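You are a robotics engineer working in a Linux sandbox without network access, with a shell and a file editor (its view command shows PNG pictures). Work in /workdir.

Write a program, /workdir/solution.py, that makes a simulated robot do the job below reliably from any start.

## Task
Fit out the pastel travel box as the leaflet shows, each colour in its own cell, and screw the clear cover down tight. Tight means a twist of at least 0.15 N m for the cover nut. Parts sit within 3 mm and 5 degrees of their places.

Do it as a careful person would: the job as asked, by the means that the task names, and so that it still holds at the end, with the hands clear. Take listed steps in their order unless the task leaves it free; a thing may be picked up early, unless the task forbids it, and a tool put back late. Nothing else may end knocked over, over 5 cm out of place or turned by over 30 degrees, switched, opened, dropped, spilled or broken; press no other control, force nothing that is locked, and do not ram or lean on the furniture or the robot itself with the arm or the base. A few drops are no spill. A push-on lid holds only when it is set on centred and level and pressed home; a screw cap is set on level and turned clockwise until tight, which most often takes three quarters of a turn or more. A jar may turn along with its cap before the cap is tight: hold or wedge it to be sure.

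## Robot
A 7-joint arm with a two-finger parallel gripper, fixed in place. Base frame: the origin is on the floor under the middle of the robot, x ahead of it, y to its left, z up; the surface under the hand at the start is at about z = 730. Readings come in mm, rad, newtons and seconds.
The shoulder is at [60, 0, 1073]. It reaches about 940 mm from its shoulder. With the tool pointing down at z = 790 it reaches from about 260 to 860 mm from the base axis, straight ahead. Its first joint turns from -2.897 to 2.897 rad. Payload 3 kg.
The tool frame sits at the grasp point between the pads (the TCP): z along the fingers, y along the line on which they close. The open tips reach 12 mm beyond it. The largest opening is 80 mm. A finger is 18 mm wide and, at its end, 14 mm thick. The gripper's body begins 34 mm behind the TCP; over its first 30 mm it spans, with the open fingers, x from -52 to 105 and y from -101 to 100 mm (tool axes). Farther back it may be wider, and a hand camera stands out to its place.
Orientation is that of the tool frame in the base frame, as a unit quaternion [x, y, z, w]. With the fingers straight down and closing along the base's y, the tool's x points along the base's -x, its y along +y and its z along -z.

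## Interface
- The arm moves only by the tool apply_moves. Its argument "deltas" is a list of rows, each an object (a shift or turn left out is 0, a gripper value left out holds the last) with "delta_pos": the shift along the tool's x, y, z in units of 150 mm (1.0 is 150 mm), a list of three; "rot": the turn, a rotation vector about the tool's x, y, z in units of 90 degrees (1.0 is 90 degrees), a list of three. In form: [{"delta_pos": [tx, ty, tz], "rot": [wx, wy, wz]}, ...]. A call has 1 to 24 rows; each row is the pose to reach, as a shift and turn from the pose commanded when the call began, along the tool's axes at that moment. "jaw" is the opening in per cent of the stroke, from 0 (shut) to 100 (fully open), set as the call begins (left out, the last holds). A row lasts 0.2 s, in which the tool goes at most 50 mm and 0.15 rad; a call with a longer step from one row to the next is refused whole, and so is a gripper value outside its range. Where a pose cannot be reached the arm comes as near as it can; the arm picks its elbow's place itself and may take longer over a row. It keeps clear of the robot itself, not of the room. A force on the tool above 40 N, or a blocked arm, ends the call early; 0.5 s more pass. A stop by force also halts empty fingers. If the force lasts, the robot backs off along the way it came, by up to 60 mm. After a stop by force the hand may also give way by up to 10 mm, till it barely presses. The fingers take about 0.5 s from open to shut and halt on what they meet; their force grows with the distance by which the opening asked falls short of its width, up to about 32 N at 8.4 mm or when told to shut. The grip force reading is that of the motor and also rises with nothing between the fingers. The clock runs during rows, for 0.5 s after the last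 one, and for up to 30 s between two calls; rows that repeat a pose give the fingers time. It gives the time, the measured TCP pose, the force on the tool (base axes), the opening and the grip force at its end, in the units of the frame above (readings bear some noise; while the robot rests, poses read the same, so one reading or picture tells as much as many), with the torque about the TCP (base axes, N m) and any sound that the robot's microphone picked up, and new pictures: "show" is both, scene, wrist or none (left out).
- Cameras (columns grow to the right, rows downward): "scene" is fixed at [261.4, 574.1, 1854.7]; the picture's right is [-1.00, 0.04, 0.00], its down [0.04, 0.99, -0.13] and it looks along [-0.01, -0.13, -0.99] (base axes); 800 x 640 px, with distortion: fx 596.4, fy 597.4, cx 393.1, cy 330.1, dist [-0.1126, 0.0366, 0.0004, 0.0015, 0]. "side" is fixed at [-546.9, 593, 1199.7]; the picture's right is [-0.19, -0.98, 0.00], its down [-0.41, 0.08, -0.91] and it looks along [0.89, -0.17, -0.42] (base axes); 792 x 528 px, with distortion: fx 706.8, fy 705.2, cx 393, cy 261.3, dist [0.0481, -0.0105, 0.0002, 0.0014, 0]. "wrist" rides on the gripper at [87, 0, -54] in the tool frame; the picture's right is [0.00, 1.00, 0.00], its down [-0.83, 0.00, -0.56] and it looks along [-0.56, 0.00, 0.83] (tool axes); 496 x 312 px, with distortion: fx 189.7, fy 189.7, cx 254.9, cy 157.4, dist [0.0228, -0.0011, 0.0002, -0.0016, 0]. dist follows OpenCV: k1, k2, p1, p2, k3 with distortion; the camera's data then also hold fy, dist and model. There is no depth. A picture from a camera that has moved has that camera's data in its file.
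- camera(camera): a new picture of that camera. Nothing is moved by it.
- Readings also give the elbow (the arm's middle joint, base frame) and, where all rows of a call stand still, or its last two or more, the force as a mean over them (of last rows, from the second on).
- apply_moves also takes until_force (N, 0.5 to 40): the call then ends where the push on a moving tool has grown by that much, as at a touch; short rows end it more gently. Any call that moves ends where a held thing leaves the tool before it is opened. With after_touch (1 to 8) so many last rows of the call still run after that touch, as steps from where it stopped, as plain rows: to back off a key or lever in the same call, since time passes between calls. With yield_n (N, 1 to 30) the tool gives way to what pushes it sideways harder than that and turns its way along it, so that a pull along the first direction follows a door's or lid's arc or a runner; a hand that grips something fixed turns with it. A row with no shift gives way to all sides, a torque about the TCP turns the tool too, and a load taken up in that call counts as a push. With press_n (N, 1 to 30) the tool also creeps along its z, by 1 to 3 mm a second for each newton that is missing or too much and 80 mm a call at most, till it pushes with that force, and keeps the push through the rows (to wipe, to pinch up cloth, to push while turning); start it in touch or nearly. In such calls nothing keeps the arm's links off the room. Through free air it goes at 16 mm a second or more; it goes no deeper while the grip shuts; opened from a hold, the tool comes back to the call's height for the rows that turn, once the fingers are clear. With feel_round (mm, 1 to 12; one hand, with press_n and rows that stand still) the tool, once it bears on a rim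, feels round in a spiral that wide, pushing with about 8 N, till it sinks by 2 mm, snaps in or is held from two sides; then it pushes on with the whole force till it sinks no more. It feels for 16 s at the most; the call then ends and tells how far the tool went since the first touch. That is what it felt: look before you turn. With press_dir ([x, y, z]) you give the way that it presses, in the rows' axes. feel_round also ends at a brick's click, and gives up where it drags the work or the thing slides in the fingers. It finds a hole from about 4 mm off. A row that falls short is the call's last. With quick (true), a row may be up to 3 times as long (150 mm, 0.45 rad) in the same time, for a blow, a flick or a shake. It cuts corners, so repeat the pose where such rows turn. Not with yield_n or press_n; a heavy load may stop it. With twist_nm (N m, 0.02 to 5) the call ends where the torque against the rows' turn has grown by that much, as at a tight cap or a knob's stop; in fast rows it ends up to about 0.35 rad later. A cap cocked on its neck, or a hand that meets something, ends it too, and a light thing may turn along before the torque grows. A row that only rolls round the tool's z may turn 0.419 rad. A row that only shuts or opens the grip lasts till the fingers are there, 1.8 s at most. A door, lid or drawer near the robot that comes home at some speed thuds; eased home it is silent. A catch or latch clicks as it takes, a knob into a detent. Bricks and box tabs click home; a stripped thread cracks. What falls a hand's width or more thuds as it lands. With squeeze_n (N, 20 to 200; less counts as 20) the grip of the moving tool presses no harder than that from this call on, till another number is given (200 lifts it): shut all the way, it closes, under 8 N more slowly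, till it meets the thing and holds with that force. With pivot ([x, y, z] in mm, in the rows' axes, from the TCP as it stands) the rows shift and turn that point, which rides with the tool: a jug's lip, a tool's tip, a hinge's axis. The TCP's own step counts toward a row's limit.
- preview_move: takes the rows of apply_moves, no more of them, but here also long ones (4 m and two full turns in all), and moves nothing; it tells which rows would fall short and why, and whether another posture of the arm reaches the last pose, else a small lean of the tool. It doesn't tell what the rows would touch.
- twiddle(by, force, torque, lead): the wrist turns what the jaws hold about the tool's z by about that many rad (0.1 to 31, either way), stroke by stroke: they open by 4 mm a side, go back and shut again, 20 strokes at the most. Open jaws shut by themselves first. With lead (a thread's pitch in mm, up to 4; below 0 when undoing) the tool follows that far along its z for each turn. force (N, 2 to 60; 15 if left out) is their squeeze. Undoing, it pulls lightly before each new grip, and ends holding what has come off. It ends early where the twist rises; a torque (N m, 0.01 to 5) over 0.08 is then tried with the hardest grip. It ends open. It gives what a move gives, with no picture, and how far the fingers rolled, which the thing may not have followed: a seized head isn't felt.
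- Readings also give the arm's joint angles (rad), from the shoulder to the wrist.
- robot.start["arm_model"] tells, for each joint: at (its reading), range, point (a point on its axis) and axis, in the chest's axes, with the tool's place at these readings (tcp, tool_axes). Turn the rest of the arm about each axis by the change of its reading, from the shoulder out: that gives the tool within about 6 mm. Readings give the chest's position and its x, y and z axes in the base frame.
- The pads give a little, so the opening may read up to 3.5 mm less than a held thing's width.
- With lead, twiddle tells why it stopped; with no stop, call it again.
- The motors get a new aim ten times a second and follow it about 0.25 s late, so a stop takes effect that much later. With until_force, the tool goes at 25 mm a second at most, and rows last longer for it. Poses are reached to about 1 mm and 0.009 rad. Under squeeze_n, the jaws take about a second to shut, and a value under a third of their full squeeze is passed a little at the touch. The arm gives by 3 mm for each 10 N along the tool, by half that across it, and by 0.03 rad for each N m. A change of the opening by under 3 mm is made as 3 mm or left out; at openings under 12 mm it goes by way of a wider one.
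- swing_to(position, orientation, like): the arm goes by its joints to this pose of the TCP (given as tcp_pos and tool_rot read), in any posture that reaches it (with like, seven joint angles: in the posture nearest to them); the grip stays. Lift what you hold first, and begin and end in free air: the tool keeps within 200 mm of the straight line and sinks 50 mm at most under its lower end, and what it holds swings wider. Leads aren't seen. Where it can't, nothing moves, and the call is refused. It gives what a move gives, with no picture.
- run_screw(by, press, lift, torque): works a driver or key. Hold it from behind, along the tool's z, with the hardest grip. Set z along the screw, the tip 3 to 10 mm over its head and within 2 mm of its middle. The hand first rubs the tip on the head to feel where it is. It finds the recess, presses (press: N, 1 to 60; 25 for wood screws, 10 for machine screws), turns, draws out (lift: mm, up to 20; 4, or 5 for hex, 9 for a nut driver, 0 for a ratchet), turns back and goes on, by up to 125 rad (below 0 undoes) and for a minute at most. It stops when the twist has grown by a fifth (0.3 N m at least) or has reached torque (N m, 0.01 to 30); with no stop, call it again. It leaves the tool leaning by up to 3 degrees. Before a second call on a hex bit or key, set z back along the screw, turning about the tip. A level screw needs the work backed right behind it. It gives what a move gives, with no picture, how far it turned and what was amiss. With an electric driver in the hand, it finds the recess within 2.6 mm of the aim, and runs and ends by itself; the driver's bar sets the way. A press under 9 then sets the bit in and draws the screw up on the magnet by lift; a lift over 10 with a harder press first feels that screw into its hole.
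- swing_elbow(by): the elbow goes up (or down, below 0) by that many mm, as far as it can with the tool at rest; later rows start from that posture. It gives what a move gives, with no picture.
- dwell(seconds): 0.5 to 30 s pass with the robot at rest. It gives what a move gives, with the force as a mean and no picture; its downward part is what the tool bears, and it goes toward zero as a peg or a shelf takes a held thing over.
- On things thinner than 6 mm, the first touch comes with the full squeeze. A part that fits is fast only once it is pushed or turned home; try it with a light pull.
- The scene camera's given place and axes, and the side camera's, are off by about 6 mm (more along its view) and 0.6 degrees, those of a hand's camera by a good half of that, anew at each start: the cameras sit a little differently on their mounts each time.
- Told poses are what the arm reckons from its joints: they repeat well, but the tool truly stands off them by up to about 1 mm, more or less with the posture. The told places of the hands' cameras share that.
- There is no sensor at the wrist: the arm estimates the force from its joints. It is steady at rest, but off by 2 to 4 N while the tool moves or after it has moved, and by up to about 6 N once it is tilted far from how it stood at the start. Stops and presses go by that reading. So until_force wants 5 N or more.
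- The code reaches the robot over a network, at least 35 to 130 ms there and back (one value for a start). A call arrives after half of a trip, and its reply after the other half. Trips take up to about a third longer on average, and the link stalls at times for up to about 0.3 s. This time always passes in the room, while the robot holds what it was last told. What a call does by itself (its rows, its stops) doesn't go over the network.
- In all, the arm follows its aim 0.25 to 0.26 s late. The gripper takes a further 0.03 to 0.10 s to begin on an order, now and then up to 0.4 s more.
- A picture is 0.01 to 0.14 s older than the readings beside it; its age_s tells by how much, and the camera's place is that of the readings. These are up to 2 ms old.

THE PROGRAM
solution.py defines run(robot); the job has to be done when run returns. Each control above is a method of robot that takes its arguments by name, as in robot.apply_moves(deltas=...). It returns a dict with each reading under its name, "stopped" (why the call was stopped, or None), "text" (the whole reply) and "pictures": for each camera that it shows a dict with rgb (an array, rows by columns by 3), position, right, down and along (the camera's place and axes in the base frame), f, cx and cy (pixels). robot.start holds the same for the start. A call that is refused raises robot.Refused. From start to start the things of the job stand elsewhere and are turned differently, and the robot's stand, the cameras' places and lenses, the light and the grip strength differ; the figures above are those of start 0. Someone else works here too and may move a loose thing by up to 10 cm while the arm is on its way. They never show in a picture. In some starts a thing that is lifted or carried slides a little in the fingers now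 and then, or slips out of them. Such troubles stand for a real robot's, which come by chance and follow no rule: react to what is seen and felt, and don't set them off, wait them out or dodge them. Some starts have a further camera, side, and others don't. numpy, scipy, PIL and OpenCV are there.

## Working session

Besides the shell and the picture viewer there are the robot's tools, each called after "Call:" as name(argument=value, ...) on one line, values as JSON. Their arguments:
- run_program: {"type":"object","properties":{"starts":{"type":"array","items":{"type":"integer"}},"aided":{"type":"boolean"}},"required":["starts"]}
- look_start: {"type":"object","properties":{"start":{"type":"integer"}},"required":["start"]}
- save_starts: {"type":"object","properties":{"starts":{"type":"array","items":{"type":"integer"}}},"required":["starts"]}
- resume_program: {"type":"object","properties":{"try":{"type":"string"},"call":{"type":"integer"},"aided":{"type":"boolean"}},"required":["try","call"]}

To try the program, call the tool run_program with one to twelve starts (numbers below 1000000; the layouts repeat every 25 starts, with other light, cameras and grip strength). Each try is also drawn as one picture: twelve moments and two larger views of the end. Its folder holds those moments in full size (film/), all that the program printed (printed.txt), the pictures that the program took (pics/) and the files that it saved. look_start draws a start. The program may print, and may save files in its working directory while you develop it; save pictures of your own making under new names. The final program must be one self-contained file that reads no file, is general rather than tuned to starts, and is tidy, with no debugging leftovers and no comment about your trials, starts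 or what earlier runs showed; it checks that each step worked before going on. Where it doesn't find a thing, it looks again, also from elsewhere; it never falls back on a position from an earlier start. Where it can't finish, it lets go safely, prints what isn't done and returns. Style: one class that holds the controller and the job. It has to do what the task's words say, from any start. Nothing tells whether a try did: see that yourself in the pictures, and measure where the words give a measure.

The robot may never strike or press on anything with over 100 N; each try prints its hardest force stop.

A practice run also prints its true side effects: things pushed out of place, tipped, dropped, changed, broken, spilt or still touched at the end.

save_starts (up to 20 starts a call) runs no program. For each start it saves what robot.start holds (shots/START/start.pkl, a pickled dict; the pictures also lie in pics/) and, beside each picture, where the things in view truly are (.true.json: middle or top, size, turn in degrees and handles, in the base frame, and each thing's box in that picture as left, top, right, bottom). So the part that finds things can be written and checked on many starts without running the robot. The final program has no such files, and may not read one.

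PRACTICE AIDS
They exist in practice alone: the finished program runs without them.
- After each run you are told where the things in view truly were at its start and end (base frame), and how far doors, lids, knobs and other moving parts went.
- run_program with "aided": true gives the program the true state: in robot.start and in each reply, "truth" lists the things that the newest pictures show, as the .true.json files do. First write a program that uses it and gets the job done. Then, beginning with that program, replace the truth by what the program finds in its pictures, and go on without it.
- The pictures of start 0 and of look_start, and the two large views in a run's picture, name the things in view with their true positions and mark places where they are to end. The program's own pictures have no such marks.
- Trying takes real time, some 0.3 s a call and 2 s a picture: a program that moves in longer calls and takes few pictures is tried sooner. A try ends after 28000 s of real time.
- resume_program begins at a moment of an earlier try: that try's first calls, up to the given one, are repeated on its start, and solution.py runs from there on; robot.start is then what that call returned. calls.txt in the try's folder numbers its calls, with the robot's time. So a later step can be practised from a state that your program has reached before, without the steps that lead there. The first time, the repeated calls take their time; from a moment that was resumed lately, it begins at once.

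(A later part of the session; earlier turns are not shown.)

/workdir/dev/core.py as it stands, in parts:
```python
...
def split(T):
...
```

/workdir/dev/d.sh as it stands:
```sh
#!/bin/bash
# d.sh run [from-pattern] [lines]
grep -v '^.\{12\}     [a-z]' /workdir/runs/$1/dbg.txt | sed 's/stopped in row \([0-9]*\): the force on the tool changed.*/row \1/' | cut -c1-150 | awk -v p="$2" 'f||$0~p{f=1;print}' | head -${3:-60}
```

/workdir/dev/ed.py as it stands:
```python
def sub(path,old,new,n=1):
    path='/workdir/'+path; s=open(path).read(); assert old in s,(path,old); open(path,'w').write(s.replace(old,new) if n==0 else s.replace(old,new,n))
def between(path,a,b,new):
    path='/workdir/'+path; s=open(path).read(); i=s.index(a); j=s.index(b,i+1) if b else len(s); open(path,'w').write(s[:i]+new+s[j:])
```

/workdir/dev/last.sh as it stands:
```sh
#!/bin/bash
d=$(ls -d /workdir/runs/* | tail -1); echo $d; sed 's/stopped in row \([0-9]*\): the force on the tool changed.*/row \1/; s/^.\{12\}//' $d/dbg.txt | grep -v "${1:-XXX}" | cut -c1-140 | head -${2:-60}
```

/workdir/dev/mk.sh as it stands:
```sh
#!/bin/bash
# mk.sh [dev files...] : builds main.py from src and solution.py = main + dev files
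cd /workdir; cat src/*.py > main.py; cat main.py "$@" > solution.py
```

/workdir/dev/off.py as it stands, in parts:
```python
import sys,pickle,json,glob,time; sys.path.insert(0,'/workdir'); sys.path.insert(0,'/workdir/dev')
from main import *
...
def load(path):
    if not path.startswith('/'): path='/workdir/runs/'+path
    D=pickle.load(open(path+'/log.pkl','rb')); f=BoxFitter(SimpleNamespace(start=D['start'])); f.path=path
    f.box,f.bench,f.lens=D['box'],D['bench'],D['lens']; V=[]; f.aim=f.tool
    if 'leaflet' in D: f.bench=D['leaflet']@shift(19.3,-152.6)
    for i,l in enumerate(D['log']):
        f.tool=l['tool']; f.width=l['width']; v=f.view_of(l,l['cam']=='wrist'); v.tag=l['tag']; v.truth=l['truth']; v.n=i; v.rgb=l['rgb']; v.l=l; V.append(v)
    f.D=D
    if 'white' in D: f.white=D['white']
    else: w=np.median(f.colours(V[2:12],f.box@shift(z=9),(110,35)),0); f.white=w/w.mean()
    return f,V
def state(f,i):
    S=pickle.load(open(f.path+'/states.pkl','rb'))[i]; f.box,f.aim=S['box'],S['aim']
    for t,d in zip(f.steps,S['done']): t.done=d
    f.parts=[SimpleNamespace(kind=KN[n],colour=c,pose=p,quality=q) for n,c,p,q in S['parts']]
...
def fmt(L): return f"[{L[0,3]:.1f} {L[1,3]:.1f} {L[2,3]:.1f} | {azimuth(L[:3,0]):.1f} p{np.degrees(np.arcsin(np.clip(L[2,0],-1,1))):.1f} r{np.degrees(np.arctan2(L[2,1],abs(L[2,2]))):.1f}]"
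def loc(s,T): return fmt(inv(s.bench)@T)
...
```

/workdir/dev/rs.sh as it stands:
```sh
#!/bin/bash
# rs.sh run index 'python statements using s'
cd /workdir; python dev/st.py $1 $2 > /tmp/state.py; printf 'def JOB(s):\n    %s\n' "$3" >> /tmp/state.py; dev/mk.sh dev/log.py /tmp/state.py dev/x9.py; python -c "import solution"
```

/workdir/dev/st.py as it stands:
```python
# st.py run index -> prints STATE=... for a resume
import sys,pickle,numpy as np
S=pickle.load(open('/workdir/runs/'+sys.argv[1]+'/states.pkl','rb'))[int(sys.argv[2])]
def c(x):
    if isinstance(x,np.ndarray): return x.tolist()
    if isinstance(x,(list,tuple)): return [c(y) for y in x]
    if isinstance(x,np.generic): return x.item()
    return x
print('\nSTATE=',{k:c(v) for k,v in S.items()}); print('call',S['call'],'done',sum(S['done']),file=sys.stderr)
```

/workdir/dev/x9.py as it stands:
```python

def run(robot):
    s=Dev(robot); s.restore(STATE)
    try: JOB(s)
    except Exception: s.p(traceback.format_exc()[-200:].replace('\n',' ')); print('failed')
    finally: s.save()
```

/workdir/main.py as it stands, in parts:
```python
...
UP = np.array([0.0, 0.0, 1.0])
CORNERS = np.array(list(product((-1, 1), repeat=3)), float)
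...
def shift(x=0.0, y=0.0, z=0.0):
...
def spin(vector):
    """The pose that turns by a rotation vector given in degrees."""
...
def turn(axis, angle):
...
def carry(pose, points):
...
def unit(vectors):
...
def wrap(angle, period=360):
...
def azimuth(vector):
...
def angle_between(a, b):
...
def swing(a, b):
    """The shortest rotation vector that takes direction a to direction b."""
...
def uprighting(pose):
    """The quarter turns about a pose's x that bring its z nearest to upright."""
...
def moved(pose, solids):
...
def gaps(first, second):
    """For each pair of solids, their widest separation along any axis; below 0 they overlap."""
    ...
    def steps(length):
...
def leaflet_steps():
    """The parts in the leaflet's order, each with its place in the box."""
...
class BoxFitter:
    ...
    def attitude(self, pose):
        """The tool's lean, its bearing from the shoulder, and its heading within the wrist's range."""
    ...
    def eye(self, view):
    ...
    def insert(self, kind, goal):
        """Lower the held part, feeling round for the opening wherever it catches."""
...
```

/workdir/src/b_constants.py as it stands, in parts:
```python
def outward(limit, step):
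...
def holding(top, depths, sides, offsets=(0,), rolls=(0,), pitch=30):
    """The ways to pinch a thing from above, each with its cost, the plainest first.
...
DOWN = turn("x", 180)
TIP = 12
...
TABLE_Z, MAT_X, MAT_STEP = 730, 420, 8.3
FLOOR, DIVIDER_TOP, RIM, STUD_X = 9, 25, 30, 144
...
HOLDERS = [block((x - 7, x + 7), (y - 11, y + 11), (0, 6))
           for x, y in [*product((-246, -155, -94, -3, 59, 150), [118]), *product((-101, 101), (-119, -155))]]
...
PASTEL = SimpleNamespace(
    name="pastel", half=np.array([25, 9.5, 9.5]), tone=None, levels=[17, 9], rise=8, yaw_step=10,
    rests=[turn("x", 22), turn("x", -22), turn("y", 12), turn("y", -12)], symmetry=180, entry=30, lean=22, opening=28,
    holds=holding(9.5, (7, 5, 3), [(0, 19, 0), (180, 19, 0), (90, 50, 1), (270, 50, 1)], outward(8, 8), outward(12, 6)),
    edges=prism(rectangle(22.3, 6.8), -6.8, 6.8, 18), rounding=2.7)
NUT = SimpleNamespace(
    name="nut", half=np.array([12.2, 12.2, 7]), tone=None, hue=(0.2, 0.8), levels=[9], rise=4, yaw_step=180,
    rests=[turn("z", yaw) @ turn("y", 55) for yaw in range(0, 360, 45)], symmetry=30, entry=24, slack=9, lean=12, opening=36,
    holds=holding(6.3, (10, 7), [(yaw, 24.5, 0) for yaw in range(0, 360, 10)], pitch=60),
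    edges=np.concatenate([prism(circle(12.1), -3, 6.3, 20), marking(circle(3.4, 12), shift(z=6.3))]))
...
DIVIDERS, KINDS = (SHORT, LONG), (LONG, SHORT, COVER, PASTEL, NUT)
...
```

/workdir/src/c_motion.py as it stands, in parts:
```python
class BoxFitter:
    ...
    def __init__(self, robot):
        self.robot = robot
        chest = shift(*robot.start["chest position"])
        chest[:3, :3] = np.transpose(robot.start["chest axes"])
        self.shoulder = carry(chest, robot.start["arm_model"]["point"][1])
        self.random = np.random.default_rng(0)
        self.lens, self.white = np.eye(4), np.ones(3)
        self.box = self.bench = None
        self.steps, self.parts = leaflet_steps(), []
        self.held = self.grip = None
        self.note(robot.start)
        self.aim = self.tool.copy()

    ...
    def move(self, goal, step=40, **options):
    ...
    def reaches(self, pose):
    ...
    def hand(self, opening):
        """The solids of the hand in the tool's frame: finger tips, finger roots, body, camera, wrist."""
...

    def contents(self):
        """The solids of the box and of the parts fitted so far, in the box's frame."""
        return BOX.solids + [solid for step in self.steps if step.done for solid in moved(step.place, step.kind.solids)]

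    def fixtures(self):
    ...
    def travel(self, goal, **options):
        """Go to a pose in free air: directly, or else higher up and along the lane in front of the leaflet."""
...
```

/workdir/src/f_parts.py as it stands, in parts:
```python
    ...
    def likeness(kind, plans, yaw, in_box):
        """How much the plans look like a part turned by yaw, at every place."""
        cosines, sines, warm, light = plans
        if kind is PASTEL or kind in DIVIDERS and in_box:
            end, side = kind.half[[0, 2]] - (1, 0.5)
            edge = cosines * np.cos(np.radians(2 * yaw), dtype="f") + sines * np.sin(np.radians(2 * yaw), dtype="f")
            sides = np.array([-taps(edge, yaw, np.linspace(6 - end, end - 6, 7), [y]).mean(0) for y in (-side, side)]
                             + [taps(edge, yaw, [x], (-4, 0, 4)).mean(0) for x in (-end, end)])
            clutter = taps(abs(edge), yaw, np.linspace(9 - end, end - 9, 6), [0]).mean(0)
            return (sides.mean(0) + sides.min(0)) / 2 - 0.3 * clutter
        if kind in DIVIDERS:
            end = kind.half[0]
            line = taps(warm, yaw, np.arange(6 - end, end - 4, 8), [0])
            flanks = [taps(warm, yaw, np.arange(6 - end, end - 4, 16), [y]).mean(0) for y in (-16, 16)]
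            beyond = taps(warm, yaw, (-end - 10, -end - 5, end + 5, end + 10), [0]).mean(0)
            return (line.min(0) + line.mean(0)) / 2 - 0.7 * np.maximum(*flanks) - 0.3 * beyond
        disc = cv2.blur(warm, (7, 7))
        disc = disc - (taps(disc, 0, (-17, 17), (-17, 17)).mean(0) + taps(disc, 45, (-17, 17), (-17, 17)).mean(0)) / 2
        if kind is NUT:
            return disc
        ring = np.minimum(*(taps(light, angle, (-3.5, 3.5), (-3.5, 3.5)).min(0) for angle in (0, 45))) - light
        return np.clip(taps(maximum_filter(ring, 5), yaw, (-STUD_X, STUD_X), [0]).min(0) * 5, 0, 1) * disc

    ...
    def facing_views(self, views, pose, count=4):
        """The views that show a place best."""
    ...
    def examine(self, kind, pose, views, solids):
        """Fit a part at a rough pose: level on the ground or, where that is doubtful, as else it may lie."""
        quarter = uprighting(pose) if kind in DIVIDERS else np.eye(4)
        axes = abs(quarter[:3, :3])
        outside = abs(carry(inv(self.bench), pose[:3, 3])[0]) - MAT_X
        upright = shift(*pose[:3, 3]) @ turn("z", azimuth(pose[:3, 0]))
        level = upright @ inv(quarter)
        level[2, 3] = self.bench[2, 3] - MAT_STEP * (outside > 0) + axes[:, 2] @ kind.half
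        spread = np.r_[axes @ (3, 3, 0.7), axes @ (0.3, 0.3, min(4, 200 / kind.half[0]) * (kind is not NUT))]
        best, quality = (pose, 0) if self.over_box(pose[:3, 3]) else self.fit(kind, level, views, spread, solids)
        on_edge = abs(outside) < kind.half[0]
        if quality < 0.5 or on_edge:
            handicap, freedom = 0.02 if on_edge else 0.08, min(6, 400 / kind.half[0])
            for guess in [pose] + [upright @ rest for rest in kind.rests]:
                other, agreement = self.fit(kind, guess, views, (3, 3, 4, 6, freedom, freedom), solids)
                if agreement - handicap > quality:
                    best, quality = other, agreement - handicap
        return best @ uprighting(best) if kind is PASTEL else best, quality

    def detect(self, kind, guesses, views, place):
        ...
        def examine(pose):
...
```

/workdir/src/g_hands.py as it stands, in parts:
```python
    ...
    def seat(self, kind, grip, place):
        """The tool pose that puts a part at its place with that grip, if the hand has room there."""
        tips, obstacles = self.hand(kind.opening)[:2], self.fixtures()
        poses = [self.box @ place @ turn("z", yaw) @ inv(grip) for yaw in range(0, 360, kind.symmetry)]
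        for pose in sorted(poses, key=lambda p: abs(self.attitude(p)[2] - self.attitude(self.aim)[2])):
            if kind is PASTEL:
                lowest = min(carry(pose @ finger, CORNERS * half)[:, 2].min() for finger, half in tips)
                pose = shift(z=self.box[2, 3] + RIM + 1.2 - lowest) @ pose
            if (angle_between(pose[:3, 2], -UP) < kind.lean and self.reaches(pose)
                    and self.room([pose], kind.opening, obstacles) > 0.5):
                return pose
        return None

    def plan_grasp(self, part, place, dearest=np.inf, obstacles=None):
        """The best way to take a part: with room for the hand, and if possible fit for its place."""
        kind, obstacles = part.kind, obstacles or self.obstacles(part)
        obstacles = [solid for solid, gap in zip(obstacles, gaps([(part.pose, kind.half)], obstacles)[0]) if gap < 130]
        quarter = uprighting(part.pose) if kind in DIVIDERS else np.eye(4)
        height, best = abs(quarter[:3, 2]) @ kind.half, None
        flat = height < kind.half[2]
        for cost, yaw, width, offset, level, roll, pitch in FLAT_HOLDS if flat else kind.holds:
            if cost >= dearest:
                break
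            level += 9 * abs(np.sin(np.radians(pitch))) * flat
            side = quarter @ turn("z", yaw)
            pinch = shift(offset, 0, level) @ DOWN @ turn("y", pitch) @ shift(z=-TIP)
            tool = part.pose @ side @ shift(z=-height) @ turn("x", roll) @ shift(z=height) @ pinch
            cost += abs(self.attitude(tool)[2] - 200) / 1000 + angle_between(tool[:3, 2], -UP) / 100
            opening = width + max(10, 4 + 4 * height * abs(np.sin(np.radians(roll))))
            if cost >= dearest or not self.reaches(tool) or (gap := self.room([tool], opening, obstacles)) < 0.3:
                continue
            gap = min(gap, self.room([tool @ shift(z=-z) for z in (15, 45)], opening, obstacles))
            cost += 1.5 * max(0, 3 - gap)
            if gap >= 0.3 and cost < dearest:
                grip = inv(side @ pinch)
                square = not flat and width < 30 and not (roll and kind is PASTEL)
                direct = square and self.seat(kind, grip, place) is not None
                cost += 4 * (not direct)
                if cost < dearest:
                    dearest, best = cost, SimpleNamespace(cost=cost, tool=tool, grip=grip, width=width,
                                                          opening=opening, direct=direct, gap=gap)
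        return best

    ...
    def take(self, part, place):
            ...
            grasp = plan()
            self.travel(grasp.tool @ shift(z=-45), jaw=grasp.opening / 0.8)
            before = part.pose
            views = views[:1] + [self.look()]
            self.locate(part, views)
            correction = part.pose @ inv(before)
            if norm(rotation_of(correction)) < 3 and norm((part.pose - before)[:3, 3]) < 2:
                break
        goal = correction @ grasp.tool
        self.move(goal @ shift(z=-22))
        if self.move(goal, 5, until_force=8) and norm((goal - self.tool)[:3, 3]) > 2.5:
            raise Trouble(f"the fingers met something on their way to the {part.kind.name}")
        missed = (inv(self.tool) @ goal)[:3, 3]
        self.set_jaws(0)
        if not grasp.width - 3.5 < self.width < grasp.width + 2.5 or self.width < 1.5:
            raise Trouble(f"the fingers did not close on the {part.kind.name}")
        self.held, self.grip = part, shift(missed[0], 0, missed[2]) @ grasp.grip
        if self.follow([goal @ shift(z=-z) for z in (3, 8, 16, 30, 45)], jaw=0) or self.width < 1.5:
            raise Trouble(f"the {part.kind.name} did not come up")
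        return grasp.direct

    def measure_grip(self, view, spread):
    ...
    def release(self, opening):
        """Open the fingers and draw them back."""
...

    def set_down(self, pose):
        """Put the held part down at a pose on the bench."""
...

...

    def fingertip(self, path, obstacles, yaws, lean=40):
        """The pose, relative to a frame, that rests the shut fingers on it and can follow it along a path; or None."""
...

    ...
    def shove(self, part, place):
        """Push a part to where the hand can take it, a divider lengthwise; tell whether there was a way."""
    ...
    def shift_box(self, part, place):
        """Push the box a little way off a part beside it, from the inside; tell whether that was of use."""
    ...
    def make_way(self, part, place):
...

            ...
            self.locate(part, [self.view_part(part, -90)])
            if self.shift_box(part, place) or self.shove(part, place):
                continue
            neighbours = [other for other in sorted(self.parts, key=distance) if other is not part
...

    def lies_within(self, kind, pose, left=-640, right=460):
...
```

View /tmp/a.png

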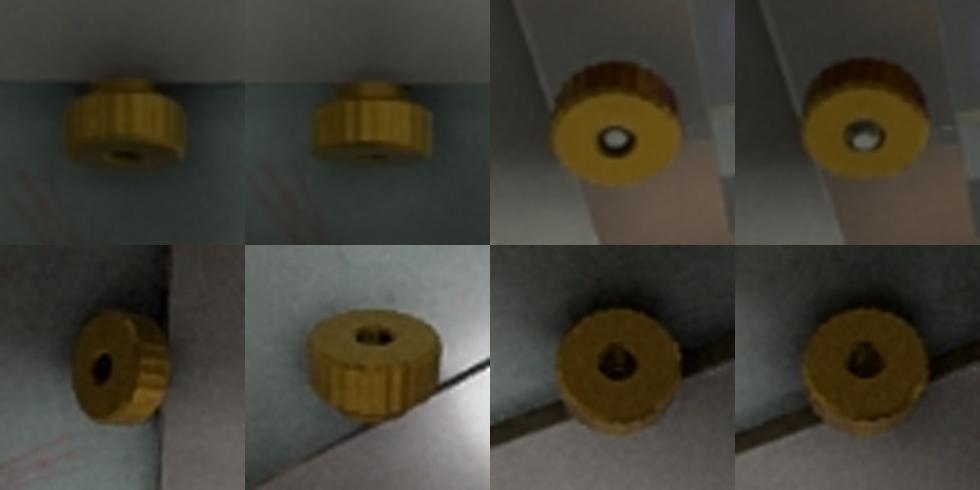

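```bash
cd /workdir && cat > /tmp/e.py <<'E'
import sys; sys.path.insert(0,'/workdir/dev')
from ed import *
sub('src/b_constants.py','''    holds=holding(6.3, (10, 7), [(yaw, 24.5, 0) for yaw in range(0, 360, 10)], pitch=60),''',
'''    holds=sorted((0.7 * (5.4 - depth) + 0.1 * abs(side) + 0.06 * abs(pitch), yaw, 24.5,
                  *carry(shift(z=1.6) @ turn("y", -pitch), (side, 0, -depth))[[0, 2]], 0, pitch)
                 for depth, side, yaw, pitch in product((5.4, 3), outward(4, 2), range(0, 360, 10), outward(70, 10))),''')
sub('src/g_hands.py','''        tips, obstacles = self.hand(kind.opening)[:2], self.fixtures()
''','''        obstacles = self.fixtures()
''')
sub('src/g_hands.py','''                lowest = min(carry(pose @ finger, CORNERS * half)[:, 2].min() for finger, half in tips)
                pose = shift(z=self.box[2, 3] + RIM + 1.2 - lowest) @ pose
''','''                pose = shift(z=RIM + 1.2 - self.tip_height(pose, kind.opening)) @ pose
''')
sub('src/c_motion.py','    def contents(self):','''    def tip_height(self, pose, opening):
        """How far over the mat the lowest corner of the fingers is."""
        corners = [carry(finger, CORNERS * half) for finger, half in moved(pose, self.hand(opening)[:2])]
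        return np.min(corners, (0, 1))[2] - self.bench[2, 3]

    def contents(self):''')
between('src/g_hands.py','    def set_down','    def fingertip','''    def tool_for(self, pose):
        """The tool pose that has the held part at a pose on the mat, or as near as the finger tips allow."""
        tool = pose @ inv(self.grip)
        return shift(z=max(0, 0.6 - self.tip_height(tool, self.width + 9))) @ tool

    def set_down(self, pose):
        """Put the held part down at a pose on the bench."""
        part, goal = self.held, self.tool_for(pose)
        self.travel(shift(z=40) @ goal)
        self.move(shift(z=10) @ goal)
        self.move(shift(z=-3) @ goal, 3, until_force=5)
        part.pose = pose
        self.release(self.width + 9)

    def free_pose(self, poses, room):
        """The first of the poses at which the held part has room and the hand can put it."""
        kind, scenery = self.held.kind, self.scenery() + moved(self.bench, HOLDERS)
        obstacles = self.obstacles()
        for pose in poses:
            if (self.lies_within(kind, pose) and gaps(moved(pose, kind.solids), scenery).min() > room
                    and self.reaches(tool := self.tool_for(pose)) and self.room([tool], self.width + 9, obstacles) > 0.3):
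                return pose
        return None

    def park(self, shunned=None):
        """Set the held part down on a free and handy spot of the mat, or else where it was taken from.

        Where setting it level would lean the hand too far, the part is left to tip the rest of the way.
        """
        kind, now = self.held.kind, self.tool @ self.grip
        level = turn("z", azimuth(now[:3, 0])) @ inv(uprighting(now) if kind in DIVIDERS else np.eye(4))
        lean = swing((level @ inv(self.grip))[:3, 2], -UP)
        rest = spin(unit(lean) * max(0, norm(lean) - 32)) @ level
        spots = [carry(self.bench, (x, y, abs(rest[2, :3]) @ kind.half))
                 for x, y in product(range(-380, 381, 20), range(-170, 61, 20))]
        spots = sorted((spot for spot in spots if shunned is None or norm(spot - shunned.pose[:3, 3]) > 200),
                       key=lambda spot: norm(spot - self.bench[:3, 3]) + norm(spot - now[:3, 3]) / 2)
        for room in (30, 18, 6):
            poses = (shift(*spot) @ turn("z", yaw) @ rest for spot, yaw in product(spots, outward(180, 30)))
            pose = self.free_pose((p for p in poses if self.lies_within(kind, p, -MAT_X + 15, MAT_X - 15)), room)
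            if pose is not None:
                return self.set_down(pose)
        return self.set_down(self.held.pose)

''')
E
python /tmp/e.py && dev/mk.sh && python - <<'E'
import sys; sys.path.insert(0,'/workdir/dev')
from off import *
for run,i,P in (('031_start12',19,(428.4,29.9,2.8,0,50.3)),('031_start17',18,(429,-28.1,2.0,-41.5,62.4))):
    f,V=load(run); state(f,i)
    for p in f.parts:
        t=time.time(); g=f.plan_grasp(p,f.steps[18].place); print(loc(f,p.pose),g and (round(g.cost,1),round(g.gap,1),loc(f,g.tool),fmt(g.grip)),round(time.time()-t,1))
E
dev/rs.sh 031_start17 18 'globals().update(ATTEMPTS=2); [s.persist(s.install,t) for t in s.steps[18:]]'
```

```text
[428.2 29.8 2.3 | 0.6 p-53.7 r0.3] (np.float64(8.8), np.float64(2.6), '[432.7 29.8 10.2 | -179.7 p-6.3 r0.2]', '[5.4 -0.0 7.4 | 180.0 p60.0 r-0.0]') 2.0
[160.8 -180.0 7.8 | 0.0 p0.0 r-0.0] (np.float64(0.0), np.float64(4.0), '[160.8 -180.0 16.0 | -90.0 p0.0 r-0.0]', '[0.0 0.0 8.2 | -90.0 p-0.0 r0.0]') 0.1
[429.0 -28.9 3.5 | 3.8 p-60.4 r26.3] None 2.2call 510 done 18
```

```bash
cd /workdir && sed -i 's/product((5.4, 3), outward(4, 2)/product((5.4, 3.2, 1), outward(4, 2)/' src/b_constants.py && dev/rs.sh 031_start17 18 'globals().update(ATTEMPTS=2); [s.persist(s.install,t) for t in s.steps[18:]]'
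```

```text
call 510 done 18
```

Call:
resume_program(try="031_start17", call=510)

```text
start 17: the program ran to its end; ended at 786 s after 58 calls; force stops 0; side effects: none; picture: runs/032_start17/film.png
truly, at the start (base frame, mm): pastel travel box middle [535.0, 422.0, 764.0], turned -45.0 degrees; short divider middle [244.0, 815.0, 738.0], turned -118.0 degrees; short divider middle [592.0, 547.0, 747.0], turned -45.0 degrees; short divider middle [699.0, 439.0, 747.0], turned -45.0 degrees; long divider middle [433.0, 320.0, 747.0], turned -45.0 degrees; long divider middle [458.0, 345.0, 747.0], turned -45.0 degrees; jumbo pastel middle [321.0, 622.0, 748.0], turned -46.0 degrees; jumbo pastel middle [313.0, 484.0, 748.0], turned -58.0 degrees; jumbo pastel middle [421.0, 593.0, 748.0], turned 1.0 degrees; jumbo pastel middle [221.0, 565.0, 748.0], turned 68.0 degrees; jumbo pastel middle [298.0, 713.0, 748.0], turned 117.0 degrees; jumbo pastel middle [487.0, 640.0, 748.0], turned 145.0 degrees; jumbo pastel middle [224.0, 701.0, 748.0], turned -54.0 degrees; jumbo pastel middle [382.0, 776.0, 748.0], turned 51.0 degrees; jumbo pastel middle [337.0, 522.0, 748.0], turned -41.0 degrees; jumbo pastel middle [453.0, 749.0, 748.0], turned 6.0 degrees
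truly, at the end (base frame, mm): pastel travel box middle [536.0, 424.0, 764.0], turned -45.0 degrees; short divider middle [589.0, 386.0, 755.0], turned -135.0 degrees; short divider middle [543.0, 430.0, 755.0], turned -135.0 degrees; short divider middle [498.0, 476.0, 755.0], turned 45.0 degrees; long divider middle [530.0, 417.0, 755.0], turned -45.0 degrees; long divider middle [556.0, 444.0, 755.0], turned -45.0 degrees; jumbo pastel middle [502.0, 525.0, 756.0], turned -45.0 degrees; jumbo pastel middle [547.0, 480.0, 756.0], turned -45.0 degrees; jumbo pastel middle [592.0, 435.0, 756.0], turned -45.0 degrees; jumbo pastel middle [639.0, 391.0, 756.0], turned -44.0 degrees; jumbo pastel middle [475.0, 498.0, 756.0], turned 135.0 degrees; jumbo pastel middle [521.0, 453.0, 756.0], turned 135.0 degrees; jumbo pastel middle [566.0, 407.0, 756.0], turned -45.0 degrees; jumbo pastel middle [611.0, 363.0, 756.0], turned -45.0 degrees; jumbo pastel middle [448.0, 471.0, 756.0], turned -45.0 degrees; jumbo pastel middle [494.0, 425.0, 756.0], turned -45.0 degrees
failed
```

```bash
cd /workdir && dev/last.sh "^     *[a-z]* [01]\.\|divider 0\.\| box \|note" 40
```

```text
/workdir/runs/032_start17
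 == 18 nut real 0
   locate [0]  [429.6 -28.1 3.1 | 1.1 p-58.6 r27.2] 0.68
   no grasp [429.6 -28.1 3.1 | 1.1 p-58.6 r27.2] 2.6
   take [430.7 -30.6 15.1 | -23.8 p-3.7 r-3.7] gap 0.8 cost 14.0 direct False t 2.6 w 39.5 
   TROUBLE the hand cannot get at the nut
 == recover
 regain 1 [0.1 -0.3 0.0 | 0.0 p0.0 r0.0]
 survey 2 to pic 25
 == 18 nut real 72
   locate [26]  [429.3 -28.2 3.0 | 0.5 p-58.5 r26.7] 0.66
   no grasp [429.3 -28.2 3.0 | 0.5 p-58.5 r26.7] 3.1
   take [430.8 -29.9 14.6 | -22.0 p-1.9 r-1.9] gap 1.4 cost 13.1 direct False t 3.1 w 39.5 
   TROUBLE the hand cannot get at the nut
 .py", line 940, in take     grasp = plan()   File "solution.py", line 937, in plan     raise Trouble(f"the hand cannot get at the {part.kin
```

```bash
cd /workdir && cat > /tmp/e.py <<'E'
import sys; sys.path.insert(0,'/workdir/dev')
from ed import *
sub('src/f_parts.py','''        return best @ uprighting(best) if kind is PASTEL else best, quality
''','''        if kind is NUT:
            best = best @ turn("z", azimuth(best[2]))
        return best @ uprighting(best) if kind is PASTEL else best, quality
''')
sub('src/b_constants.py','outward(70, 10))','outward(90, 10))')
E
python /tmp/e.py && dev/mk.sh && python - <<'E'
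import sys; sys.path.insert(0,'/workdir/dev')
from off import *
f,V=load('032_start17'); state(f,1); print(inv(f.bench)@np.r_[f.shoulder,1])
p=max(f.parts,key=lambda p:(inv(f.bench)@p.pose)[0,3])
for vs in ([V[0]],[V[26]],f.facing_views(V[2:26],p.pose)):
    p.pose,q=f.examine(NUT,p.pose,vs,f.scenery(p))
    g=f.plan_grasp(p,f.steps[18].place); print(loc(f,p.pose),round(q,2),g and (round(g.cost,1),round(g.gap,1),loc(f,g.tool),fmt(g.grip)))
ob=f.obstacles(p)
for yaw in (0,180):
  for pitch in (-40,-50,-60,-70,-80,40,50,60,70,80):
    T=p.pose@turn('z',yaw)@shift(z=1.6)@DOWN@turn('y',pitch)@shift(z=1-TIP)
    if angle_between(T[:3,2],-UP)<40: print(yaw,pitch,loc(f,T),f.reaches(T),round(f.attitude(T)[2]),round(f.room([T],34.5,ob),1))
E
```

```text
[ -36.9 -644.8  334.9    1. ]
[429.8 -27.9 2.9 | 150.9 p62.0 r-0.0] 0.68 (np.float64(11.6), np.float64(2.4), '[431.3 -28.7 14.7 | -29.1 p-2.0 r-0.0]', '[-1.4 -0.0 11.8 | 180.0 p-60.0 r0.0]')
[429.3 -27.9 2.6 | 148.5 p62.5 r-0.0] 0.68 (np.float64(12.3), np.float64(2.0), '[430.9 -28.9 14.3 | -31.5 p-2.5 r0.0]', '[-1.4 -0.0 11.8 | 180.0 p-60.0 r0.0]')
[429.4 -28.9 3.6 | 152.5 p63.8 r-0.0] 0.62 (np.float64(11.0), np.float64(2.9), '[431.3 -29.9 15.3 | -27.5 p-3.8 r0.0]', '[-1.4 -0.0 11.8 | 180.0 p-60.0 r0.0]')
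0 -40 [434.6 -31.6 14.4 | 152.5 p23.8 r0.0] False 100 0.3
0 -50 [433.0 -30.7 15.0 | 152.5 p13.8 r0.0] False 100 1.6
0 -60 [431.3 -29.9 15.3 | 152.5 p3.8 r0.0] True 100 2.9
0 -70 [429.6 -29.0 15.3 | 152.5 p-6.2 r0.0] True 100 2.4
0 -80 [427.9 -28.1 14.9 | 152.5 p-16.2 r0.0] True 99 0.9
180 40 [434.6 -31.6 14.4 | -27.5 p-23.8 r0.0] False 280 0.3
180 50 [433.0 -30.7 15.0 | -27.5 p-13.8 r0.0] False 280 1.6
180 60 [431.3 -29.9 15.3 | -27.5 p-3.8 r0.0] True 280 2.9
180 70 [429.6 -29.0 15.3 | -27.5 p6.2 r0.0] True 280 2.4
180 80 [427.9 -28.1 14.9 | -27.5 p16.2 r0.0] True 279 0.9
```

```bash
cd /workdir && dev/rs.sh 031_start17 18 'globals().update(ATTEMPTS=2); [s.persist(s.install,t) for t in s.steps[18:]]'
```

```text
call 510 done 18
```

Call:
resume_program(try="031_start17", call=510)

```text
start 17: the program ran to its end; ended at 1170 s after 110 calls; force stops 0; side effects: none; picture: runs/033_start17/film.png
truly, at the start (base frame, mm): pastel travel box middle [535.0, 422.0, 764.0], turned -45.0 degrees; short divider middle [244.0, 815.0, 738.0], turned -118.0 degrees; short divider middle [592.0, 547.0, 747.0], turned -45.0 degrees; short divider middle [699.0, 439.0, 747.0], turned -45.0 degrees; long divider middle [433.0, 320.0, 747.0], turned -45.0 degrees; long divider middle [458.0, 345.0, 747.0], turned -45.0 degrees; jumbo pastel middle [321.0, 622.0, 748.0], turned -46.0 degrees; jumbo pastel middle [313.0, 484.0, 748.0], turned -58.0 degrees; jumbo pastel middle [421.0, 593.0, 748.0], turned 1.0 degrees; jumbo pastel middle [221.0, 565.0, 748.0], turned 68.0 degrees; jumbo pastel middle [298.0, 713.0, 748.0], turned 117.0 degrees; jumbo pastel middle [487.0, 640.0, 748.0], turned 145.0 degrees; jumbo pastel middle [224.0, 701.0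, 748.0], turned -54.0 degrees; jumbo pastel middle [382.0, 776.0, 748.0], turned 51.0 degrees; jumbo pastel middle [337.0, 522.0, 748.0], turned -41.0 degrees; jumbo pastel middle [453.0, 749.0, 748.0], turned 6.0 degrees
truly, at the end (base frame, mm): pastel travel box middle [534.0, 425.0, 764.0], turned -45.0 degrees; short divider middle [586.0, 387.0, 755.0], turned -135.0 degrees; short divider middle [541.0, 433.0, 755.0], turned -135.0 degrees; short divider middle [496.0, 478.0, 755.0], turned 45.0 degrees; long divider middle [528.0, 419.0, 755.0], turned -45.0 degrees; long divider middle [554.0, 446.0, 755.0], turned -45.0 degrees; jumbo pastel middle [499.0, 527.0, 756.0], turned -45.0 degrees; jumbo pastel middle [545.0, 482.0, 756.0], turned -44.0 degrees; jumbo pastel middle [589.0, 438.0, 756.0], turned -45.0 degrees; jumbo pastel middle [636.0, 393.0, 756.0], turned -45.0 degrees; jumbo pastel middle [473.0, 500.0, 756.0], turned 135.0 degrees; jumbo pastel middle [518.0, 455.0, 756.0], turned 135.0 degrees; jumbo pastel middle [564.0, 409.0, 756.0], turned -45.0 degrees; jumbo pastel middle [610.0, 364.0, 756.0], turned -45.0 degrees; jumbo pastel middle [446.0, 473.0, 756.0], turned -45.0 degrees; jumbo pastel middle [492.0, 427.0, 756.0], turned -45.0 degrees
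```

```bash
cd /workdir && dev/last.sh "^     *[a-z]* [01]\.\|divider 0\.\| box \|note" 40
```

```text
/workdir/runs/033_start17
 == 18 nut real 0
   locate [0]  [428.9 -28.0 2.3 | 146.4 p62.5 r0.0] 0.67
   locate [1]  [429.2 -29.2 4.3 | 150.2 p64.7 r0.0] 0.57
   locate [1, 2]  [429.0 -29.1 3.8 | 151.9 p61.2 r0.0] 0.59
   locate [1, 3]  [429.1 -28.9 4.0 | 152.4 p60.7 r-0.0] 0.6
   take [430.5 -29.9 15.6 | -28.1 p-1.2 r0.0] gap 3.4 cost 10.8 direct False t 3.1 w 23.2 [-1.5 -0.0 12.4 | 180.0 p-60.0 r0.0]
   set down [220.0 -10.0 11.9 | 2.0 p28.0 r-0.0]
   STOP [226.3 -12.5 26.3 | -178.1 p32.1 r-0.1] F [ 1.5 -3.   1.8] w 23.2 row 4
   locate [4]  [224.9 -10.2 6.9 | -165.4 p0.0 r0.0] 0.64
   locate [4, 5]  [224.9 -9.2 7.6 | -115.6 p0.0 r-0.0] 0.64
   locate [4, 6]  [224.9 -9.3 7.5 | -98.5 p0.0 r0.0] 0.64
   locate [4, 7]  [224.8 -9.3 7.4 | -105.5 p0.0 r-0.0] 0.65
   take [224.9 -9.3 15.7 | -78.5 p0.0 r0.0] gap 3.5 cost 0.0 direct True t 0.0 w 23.6 [-0.5 0.0 8.1 | 20.0 p0.0 r-0.0]
   grip 8 [-0.7 0.3 7.8 | 20.0 p-0.1 r0.0] 0.54 0.64 0.5
   grip 9 [-0.7 0.5 8.0 | 20.0 p-0.3 r-0.0] 0.57 0.62 0.3
   goal [144.7 -0.5 49.0 | -70.0 p-0.3 r-0.1] off [-0.4 -0.1 -20.1 | 0.0 p-0.2 r-0.0]
   STOP [144.7 -0.1 55.2 | -70.0 p-0.1 r-0.1] F [ 1.9 -0.8 -0.2] w 23.6 row 6
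   STOP [143.0 -0.7 50.2 | -53.9 p0.7 r0.0] F [ 0.8 -2.6 -2.1] w 38.4 the twist at the wrist rose to the torque asked for  17.872
   STOP [144.5 -0.9 50.5 | -100.8 p-0.1 r-0.0] F [ 2.1 -1.5  0.1] w 37.2 the twist at the wrist rose to the torque asked for  0.838
   inspect 13 [-0.5 0.1 0.1 | -0.8 p-0.0 r0.0] 0.58
 == 19 nut real 309
   locate [14]  [160.3 -179.8 6.6 | -60.3 p0.0 r-0.0] 0.66
   locate [14, 15]  [160.4 -179.7 7.3 | -175.7 p0.0 r-0.0] 0.65
   locate [14, 16]  [160.8 -180.1 7.9 | 126.6 p0.0 r0.0] 0.66
   locate [14, 17]  [160.5 -179.6 7.5 | -36.1 p0.0 r0.0] 0.65
   take [160.8 -180.1 16.1 | -93.4 p-0.0 r0.0] gap 4.1 cost 0.0 direct True t 0.1 w 25.1 [-0.0 0.0 8.7 | 140.0 p0.0 r0.0]
   grip 18 [-0.6 -0.4 8.2 | 140.0 p-0.0 r0.0] 0.58 0.59 0.9
   grip 19 [-0.8 -0.4 8.2 | 140.0 p0.0 r-0.0] 0.55 0.59 0.2
   goal [-143.9 0.9 49.2 | 110.0 p-0.0 r-0.0] off [-0.4 -0.4 -19.7 | -0.4 p0.0 r-0.1]
   STOP [-144.0 0.7 55.3 | 110.4 p0.1 r0.1] F [ 1.3 -1.7  0.1] w 25.1 row 5
   STOP [-143.3 -2.0 50.5 | -114.0 p-0.2 r0.1] F [ 1.1 -1.2 -0.5] w 36.5 the twist at the wrist rose to the torque asked for  16.947
   STOP [-144.3 -0.6 49.5 | -160.2 p-0.1 r0.0] F [1.8 0.4 0.4] w 38.4 the twist at the wrist rose to the torque asked for  1.623
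   STOP [-143.1 0.9 50.1 | -70.5 p-0.1 r0.1] F [ 0.9 -1.8 -1.3] w 38.4 the twist at the wrist rose to the torque asked for  0.681
   inspect 24 [0.4 0.0 0.1 | -0.2 p-0.0 r0.0] 0.63
```

```bash
cd /workdir && cat > dev/moves.py <<'E'
import sys; sys.path.insert(0,'/workdir/dev')
from off import *
for p in sorted(glob.glob('/workdir/runs/'+sys.argv[1]+'_*'),key=lambda p:int(p.split('start')[1])):
    D=pickle.load(open(p+'/log.pkl','rb')); L=D['log']; S=pickle.load(open(p+'/states.pkl','rb'))
    T0=[t for t in D['start'].get('truth') or []]; out=[]
    P=[(n,c,P) for n,c,P,q in S[0]['parts']]
    for t in T0:
        if 'box' in t['name']: continue
        d=min(norm(np.subtract(t['centre'][:2],Q[:2,3])) for n,c,Q in P if n in t['name'])
        if d>5: out.append(f"{t['name']} {d:.0f}")
    print(p.split('start')[1],len(T0),len(P),out)
E
python dev/moves.py 031 | tr '\n' ';'; python dev/moves.py 023| tr '\n' ';'
```

```text
9 16 20 [];10 16 20 [];11 16 20 [];12 16 20 [];13 16 20 [];14 16 20 [];15 16 20 [];16 16 20 [];17 16 20 [];18 16 20 [];19 16 20 [];20 16 20 [];1 16 20 [];2 16 20 [];3 16 20 [];4 16 20 [];5 16 20 [];6 16 20 [];7 16 20 [];8 16 20 [];
```

```bash
cd /workdir && grep -H "LOW\|regain\|pushed" runs/031_start{10,11,13,14,15,16,18,19,20}/dbg.txt | cut -c10-120 | sed 's/dbg.txt://'; cat > /tmp/e.py <<'E'
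import sys; sys.path.insert(0,'/workdir/dev')
from ed import *
sub('src/f_parts.py','''        if kind is NUT:
            best = best @''','''        if kind is NUT and angle_between(best[:3, 2], UP) > 10:
            best = best @''')
sub('src/g_hands.py','''            if self.shift_box(part, place) or self.shove(part, place):
''','''            if self.shift_box(part, place) or not (grasp and grasp.direct) and self.shove(part, place):
''')
sub('src/c_motion.py','self.steps, self.parts = leaflet_steps(), []','self.steps, self.parts, self.failed_grasps = leaflet_steps(), [], []')
sub('src/g_hands.py','''            opening = width + max''','''            cost += 2 * sum(norm((tool - failed)[:3] * (30, 30, 30, 1)) < 9 for failed in self.failed_grasps)
            opening = width + max''')
sub('src/g_hands.py','''        goal = correction @ grasp.tool
''','''        goal = correction @ grasp.tool
        self.failed_grasps.append(goal)
''')
sub('src/g_hands.py','''        return grasp.direct
''','''        self.failed_grasps.pop()
        return grasp.direct
''')
E
python /tmp/e.py
```

```text
start11/ 130  243.6    pushed 24.0
start11/ 132  245.2    regain 41 [-0.6 -0.9 0.0 | -0.1 p0.0 r0.0]
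start14/ 101  182.3    pushed 24.9
start14/ 103  183.9    regain 36 [0.2 -0.9 0.0 | -0.2 p0.0 r0.0]
start20/ 101  173.4    pushed 23.7
start20/ 103  175.0    regain 36 [0.1 0.3 0.0 | 0.1 p0.0 r0.0]
```

```bash
cd /workdir && cat > dev/fin.py <<'E'
import sys; sys.path.insert(0,'/workdir/dev')
from off import *
for p in sorted(glob.glob('/workdir/runs/'+sys.argv[1]+'_*'),key=lambda p:int(p.split('start')[1])):
    L=pickle.load(open(p+'/log.pkl','rb'))['log']; E=[]
    for l in L[-14:]:
        T=l['truth'] or []; b=[t for t in T if 'box' in t['name']]
        if not b or sum(l['done'])<18: continue
        B=shift(*b[0]['centre'][:2],738.4)@turn('z',b[0]['yaw'])
        if B[:3,0]@l['box'][:3,0]<0: B=B@turn('z',180)
        B=B@shift(0,10)
        for t in T:
            if 'pastel' in t['name'] and 'box' not in t['name']:
                x,y,z=carry(inv(B),t['centre']); E.append((np.hypot(wrap(x-32,64),wrap(y,38)),abs(wrap(t['yaw']-b[0]['yaw'],180)),wrap(x-32,64),wrap(y,38)))
    if E: print(p.split('start')[1],np.max(E,0)[:2],np.mean(E,0)[2:],end='; ')
E
python dev/fin.py 031; python - <<'E'
import pickle
L=pickle.load(open('/workdir/runs/031_start10/log.pkl','rb'))['log']; print(L[-1]['truth'][:2])
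E
```

```text
10 [2.2 1. ] [-0.4 -0. ]; 11 [2.2 1. ] [-0.2 -0.5]; 12 [1.8 0. ] [ 0.1 -0.3]; 13 [3.2 2. ] [-0.3 -0.2]; 14 [2.4 1. ] [-0.1 -0.6]; 15 [1.9 1. ] [ 0.3 -0.7]; 16 [1.8 1. ] [-0. -0.]; 17 [1.9 1. ] [ 0.6 -0.4]; 18 [3.2 1. ] [0.1 0.3]; 19 [2.2 1. ] [0.1 0.2]; 20 [2.1 1. ] [ 0.1 -0.1]; [{'name': 'pastel travel box', 'centre': [577.0, 71.0, 764.0], 'size': [320.0, 154.0, 50.0], 'yaw': -90.0, 'tilt': 0, 'foot_top_z': [739.0, 788.0]}, {'name': 'short divider', 'centre': [587.0, 7.0, 755.0], 'size': [118.0, 4.0, 16.0], 'yaw': -180.0, 'tilt': 0, 'foot_top_z': [747.0, 763.0]}]
```

```bash
cd /workdir && cat > dev/fin.py <<'E'
import sys; sys.path.insert(0,'/workdir/dev')
from off import *
def errs(l):
    T=l['truth'] or []; B=l['box']; D=[carry(inv(B),t['centre']) for t in T if 'div' in t['name']]
    if len(D)<5: return None
    off=np.mean(D,0); E={}
    for t in T:
        if 'pastel' in t['name'] and 'box' not in t['name']:
            x,y,z=carry(inv(B),t['centre'])-off
            if abs(x)<130 and abs(y)<55: E[int((x+128)//64+4*((57-y)//38))]=np.array([wrap(x-32,64),wrap(y,38)])
    return E
for p in sorted(glob.glob('/workdir/runs/'+sys.argv[1]+'_*'),key=lambda p:int(p.split('start')[1])):
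    L=pickle.load(open(p+'/log.pkl','rb'))['log']; o=[]
    for n in (17,18,19,20):
        A={}
        for l in L:
            if sum(l['done'])==min(n,19) and (E:=errs(l)):
                for k,e in E.items():
                    if n==20 or k not in A: A[k]=e
        if A: V=np.array(list(A.values())); o.append(f"{norm(V,axis=1).max():.1f}{V.mean(0)}")
    print(p.split('start')[1],*o)
E
python dev/fin.py 031
```

```text
9
10 1.0[-0.1 -0.1] 1.1[-0.1 -0.1] 1.2[-0.4  0. ] 1.3[-0.2 -0. ]
11 2.2[ 0.2 -0.3] 2.3[ 0.2 -0.3] 1.6[ 0.2 -0.4] 2.2[ 0.  -0.2]
12 1.5[ 0.  -0.3] 1.5[ 0.1 -0.3] 1.6[ 0.2 -0.1] 1.7[ 0.2 -0.1]
13 2.7[0.4 0. ] 2.0[ 0.2 -0.2] 2.5[-0. -0.] 2.1[-0.4 -0.1]
14 1.2[ 0.1 -0.1] 1.3[ 0.1 -0.1] 1.6[-0.  -0.1] 1.4[ 0.  -0.2]
15 1.6[ 0.6 -0.4] 1.6[ 0.6 -0.4] 2.0[ 0.7 -0.7] 1.4[ 0.4 -0.5]
16 1.0[0.1 0.1] 1.0[0.1 0.1] 0.8[-0.1 -0.1] 1.1[0.2 0.2]
17 1.2[-0.4 -0.1] 1.3[ 0.2 -0.1]
18 1.3[ 0.3 -0.1] 1.4[ 0.3 -0.1] 1.5[-0.2  0.2] 3.0[0.6 1.5]
19 1.1[0.8 0. ] 1.1[0.8 0. ] 1.1[ 0.2 -0. ] 1.3[0.6 0.2]
20 1.5[-0.2  0.1] 1.5[-0.2  0.1] 1.5[-0.4  0. ] 1.6[-0.2  0.1]
```

```bash
cd /workdir && dev/d.sh 031_start18 "== 18 nut" 70 | grep -v "locate\|grip\|take" | cut -c1-4,12-140 | sed 's/the twist at the wrist rose to the torque asked for/TW/'; python - <<'E'
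import sys; sys.path.insert(0,'/workdir/dev'); sys.argv=['','none']
from fin import *
L=pickle.load(open('/workdir/runs/031_start18/log.pkl','rb'))['log']
for i,l in enumerate(L):
    if sum(l['done'])>=18 and (E:=errs(l)): print(i,np.mean(list(E.values()),0),len(E),end='; ')
E
```

```text
 510  == 18 nut real 773
 521    box [129] [0.4 -0.1 0.0 | -0.0 p0.0 r0.0] 0.63 0.61 
 523    box [130] [-0.0 0.1 0.0 | -0.0 p0.0 r0.0] 0.58 0.55 
 524    goal [144.3 -0.4 49.0 | -80.0 p-0.5 r-0.0] off [-0.0 0.4 -19.8 | -0.0 p-0.3 r-0.2]
 525    STOP [144.0 0.1 55.3 | -80.0 p-0.2 r0.2] F [-0.7 -0.5  0.9] w 24.2 row 5
 529    box [131] [0.1 -0.1 0.0 | 0.1 p0.0 r0.0] 0.54 0.47 
 532    note [144.2 -3.3 54.0 | 104.8 p-0.7 r-0.1] F [-0.3  0.1  0.9] w 37.4   18.151
 536    box [132] [0.2 -0.9 0.0 | -0.4 p0.0 r0.0] 0.53 0.46 
 539    note [144.3 -2.7 50.8 | 105.3 p-0.2 r-0.1] F [-0.3 -0.7 -1. ] w 37.4   18.151
 543    box [133] [0.1 -0.7 0.0 | -0.3 p0.0 r0.0] 0.52 0.45 
 546    STOP [143.4 -0.9 49.5 | 174.6 p-0.2 r0.0] F [-0.2 -0.8 -0.7] w 36.5 TW  2.02
 549    box [134] [-0.8 -0.2 0.0 | 0.0 p0.0 r0.0] 0.55 0.5 
 552    STOP [144.2 0.1 49.9 | -95.0 p-0.2 r0.0] F [-0.3 -0.8 -0.6] w 39.6 TW  0.681
 555    box [135] [-0.2 0.4 0.0 | 0.1 p0.0 r0.0] 0.54 0.53 
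 555    inspect 135 [-0.3 -0.0 -0.3 | 0.2 p0.0 r-0.0] 0.62
 555  == 19 nut real 1014
 565    box [138] [-0.2 0.3 0.0 | 0.0 p0.0 r0.0] 0.6 0.58 
 568    box [139] [0.3 -0.0 0.0 | 0.0 p0.0 r0.0] 0.55 0.48 
 569    goal [-143.6 -0.6 48.8 | -80.0 p-0.4 r-0.0] off [-0.1 -0.1 -20.1 | 0.1 p0.2 r-0.1]
 570    STOP [-144.0 -0.5 54.9 | -80.1 p-0.6 r0.1] F [-0.7 -0.3  1.3] w 25.0 row 5
 574    box [140] [-0.1 -0.4 0.0 | 0.0 p0.0 r0.0] 0.58 0.55 
 577    note [-143.5 -2.1 53.4 | 137.7 p0.0 r-0.1] F [ 0.7 -0.4 -0.8] w 38.9   18.151
 581    box [141] [0.0 0.1 0.0 | 0.2 p0.0 r0.0] 0.57 0.54 
 584    note [-143.5 -1.8 51.2 | 137.2 p0.3 r0.2] F [-0.  -0.6  0.1] w 39.1   18.151
 588    box [142] [0.5 -0.6 0.0 | 0.1 p0.0 r0.0] 0.57 0.53 
 591    STOP [-144.5 -1.4 50.7 | -170.6 p-0.2 r-0.0] F [ 0.7 -0.6 -0.4] w 39.6 TW  1
 595    box [143] [-0.9 -0.3 0.0 | 0.1 p0.0 r0.0] 0.59 0.55 
 598    note [-143.3 -0.8 49.6 | 139.3 p0.7 r-0.2] F [ 0.9 -0.7 -0.1] w 37.4   18.151
 602    box [144] [1.1 -1.0 0.0 | -0.2 p0.0 r0.0] 0.57 0.53 
 605    STOP [-143.7 0.4 50.0 | -84.9 p0.0 r0.0] F [ 0.1 -0.1  0. ] w 37.4 TW  0.035
 608    box [145] [-0.1 -0.3 0.0 | -0.0 p0.0 r0.0] 0.53 0.51 
 608    inspect 145 [0.3 0.0 -0.1 | -0.4 p0.0 r-0.0] 0.67
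 608  == recover
127 [ 0.3 -0.1] 10; 128 [ 0.3 -0.1] 10; 129 [ 0.3 -0.1] 10; 130 [ 0.3 -0.1] 10; 131 [-0.   0.1] 10; 132 [ 0.4 -0.1] 10; 133 [-0.1  0.2] 10; 134 [0.3 0.2] 10; 135 [-0.2  0.2] 10; 136 [-0.2  0.2] 10; 137 [-0.2  0.2] 10; 138 [-0.2  0.2] 10; 139 [-0.2  0.2] 10; 140 [0.  0.2] 10; 141 [ 0.  -0.3] 10; 142 [ 0.3 -0.3] 10; 143 [0.2 0.4] 10; 144 [0.5 1.5] 10; 145 [0.6 1.5] 10; 
```

```bash
cd /workdir && grep " 591 " runs/031_start18/dbg.txt | cut -c130-; dev/rs.sh 031_start18 19 's.aim=s.tool.copy(); s.p(s.robot.start["text"][:600]); s.set_jaws(0); s.p(s.reply["moment"],s.reply["gripper_force"],s.width); a=s.aim
    for k in list(range(1,9))+[10,12,15,18,22,26,20,14,8,0,-6,-12,-18]: s.follow([a@turn("z",k)]*3); s.p(k,round(rotation_of(inv(a)@s.tool)[2],1),s.reply["moment"][2],s.force)
    s.set_jaws(36); s.rise(45); s.watch_box(lambda: s.aim,5)'
```

```text
sked for  1.92call 555 done 19
```

Call:
resume_program(try="031_start18", call=591)

```text
start 18: the program ran to its end; ended at 1108 s after 27 calls; force stops 0; side effects: none; picture: runs/034_start18/film.png
truly, at the start (base frame, mm): pastel travel box middle [543.0, -72.0, 764.0], turned -90.0 degrees; short divider middle [642.0, 208.0, 747.0], turned 0.0 degrees; short divider middle [671.0, -23.0, 747.0], turned -90.0 degrees; short divider middle [672.0, -175.0, 747.0], turned -90.0 degrees; long divider middle [398.0, -73.0, 747.0], turned -90.0 degrees; long divider middle [434.0, -73.0, 747.0], turned -90.0 degrees; jumbo pastel middle [531.0, 221.0, 748.0], turned -90.0 degrees; jumbo pastel middle [505.0, 300.0, 748.0], turned 37.0 degrees; jumbo pastel middle [367.0, 147.0, 748.0], turned -90.0 degrees; jumbo pastel middle [399.0, 287.0, 748.0], turned 147.0 degrees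; jumbo pastel middle [575.0, 297.0, 748.0], turned 101.0 degrees; jumbo pastel middle [653.0, 371.0, 739.0], turned -172.0 degrees; jumbo pastel middle [389.0, 465.0, 739.0], turned -91.0 degrees; jumbo pastel middle [591.0, 139.0, 748.0], turned -94.0 degrees; jumbo pastel middle [565.0, 422.0, 739.0], turned 87.0 degrees; jumbo pastel middle [653.0, 279.0, 748.0], turned -159.0 degrees
truly, at the end (base frame, mm): pastel travel box middle [541.0, -72.0, 764.0], turned -90.0 degrees; short divider middle [551.0, -136.0, 755.0], turned 0.0 degrees; short divider middle [551.0, -8.0, 755.0], turned 0.0 degrees; short divider middle [551.0, -72.0, 755.0], turned 0.0 degrees; long divider middle [532.0, -72.0, 755.0], turned -90.0 degrees; long divider middle [570.0, -72.0, 755.0], turned -90.0 degrees; jumbo pastel middle [589.0, 24.0, 756.0], turned -90.0 degrees; jumbo pastel middle [589.0, -39.0, 756.0], turned -90.0 degrees; jumbo pastel middle [589.0, -105.0, 756.0], turned -90.0 degrees; jumbo pastel middle [590.0, -168.0, 756.0], turned 90.0 degrees; jumbo pastel middle [550.0, 24.0, 756.0], turned 91.0 degrees; jumbo pastel middle [551.0, -39.0, 756.0], turned 90.0 degrees; jumbo pastel middle [552.0, -105.0, 756.0], turned -90.0 degrees; jumbo pastel middle [552.0, -169.0, 756.0], turned -90.0 degrees; jumbo pastel middle [513.0, 24.0, 756.0], turned 90.0 degrees; jumbo pastel middle [514.0, -40.0, 756.0], turned 90.0 degrees
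```

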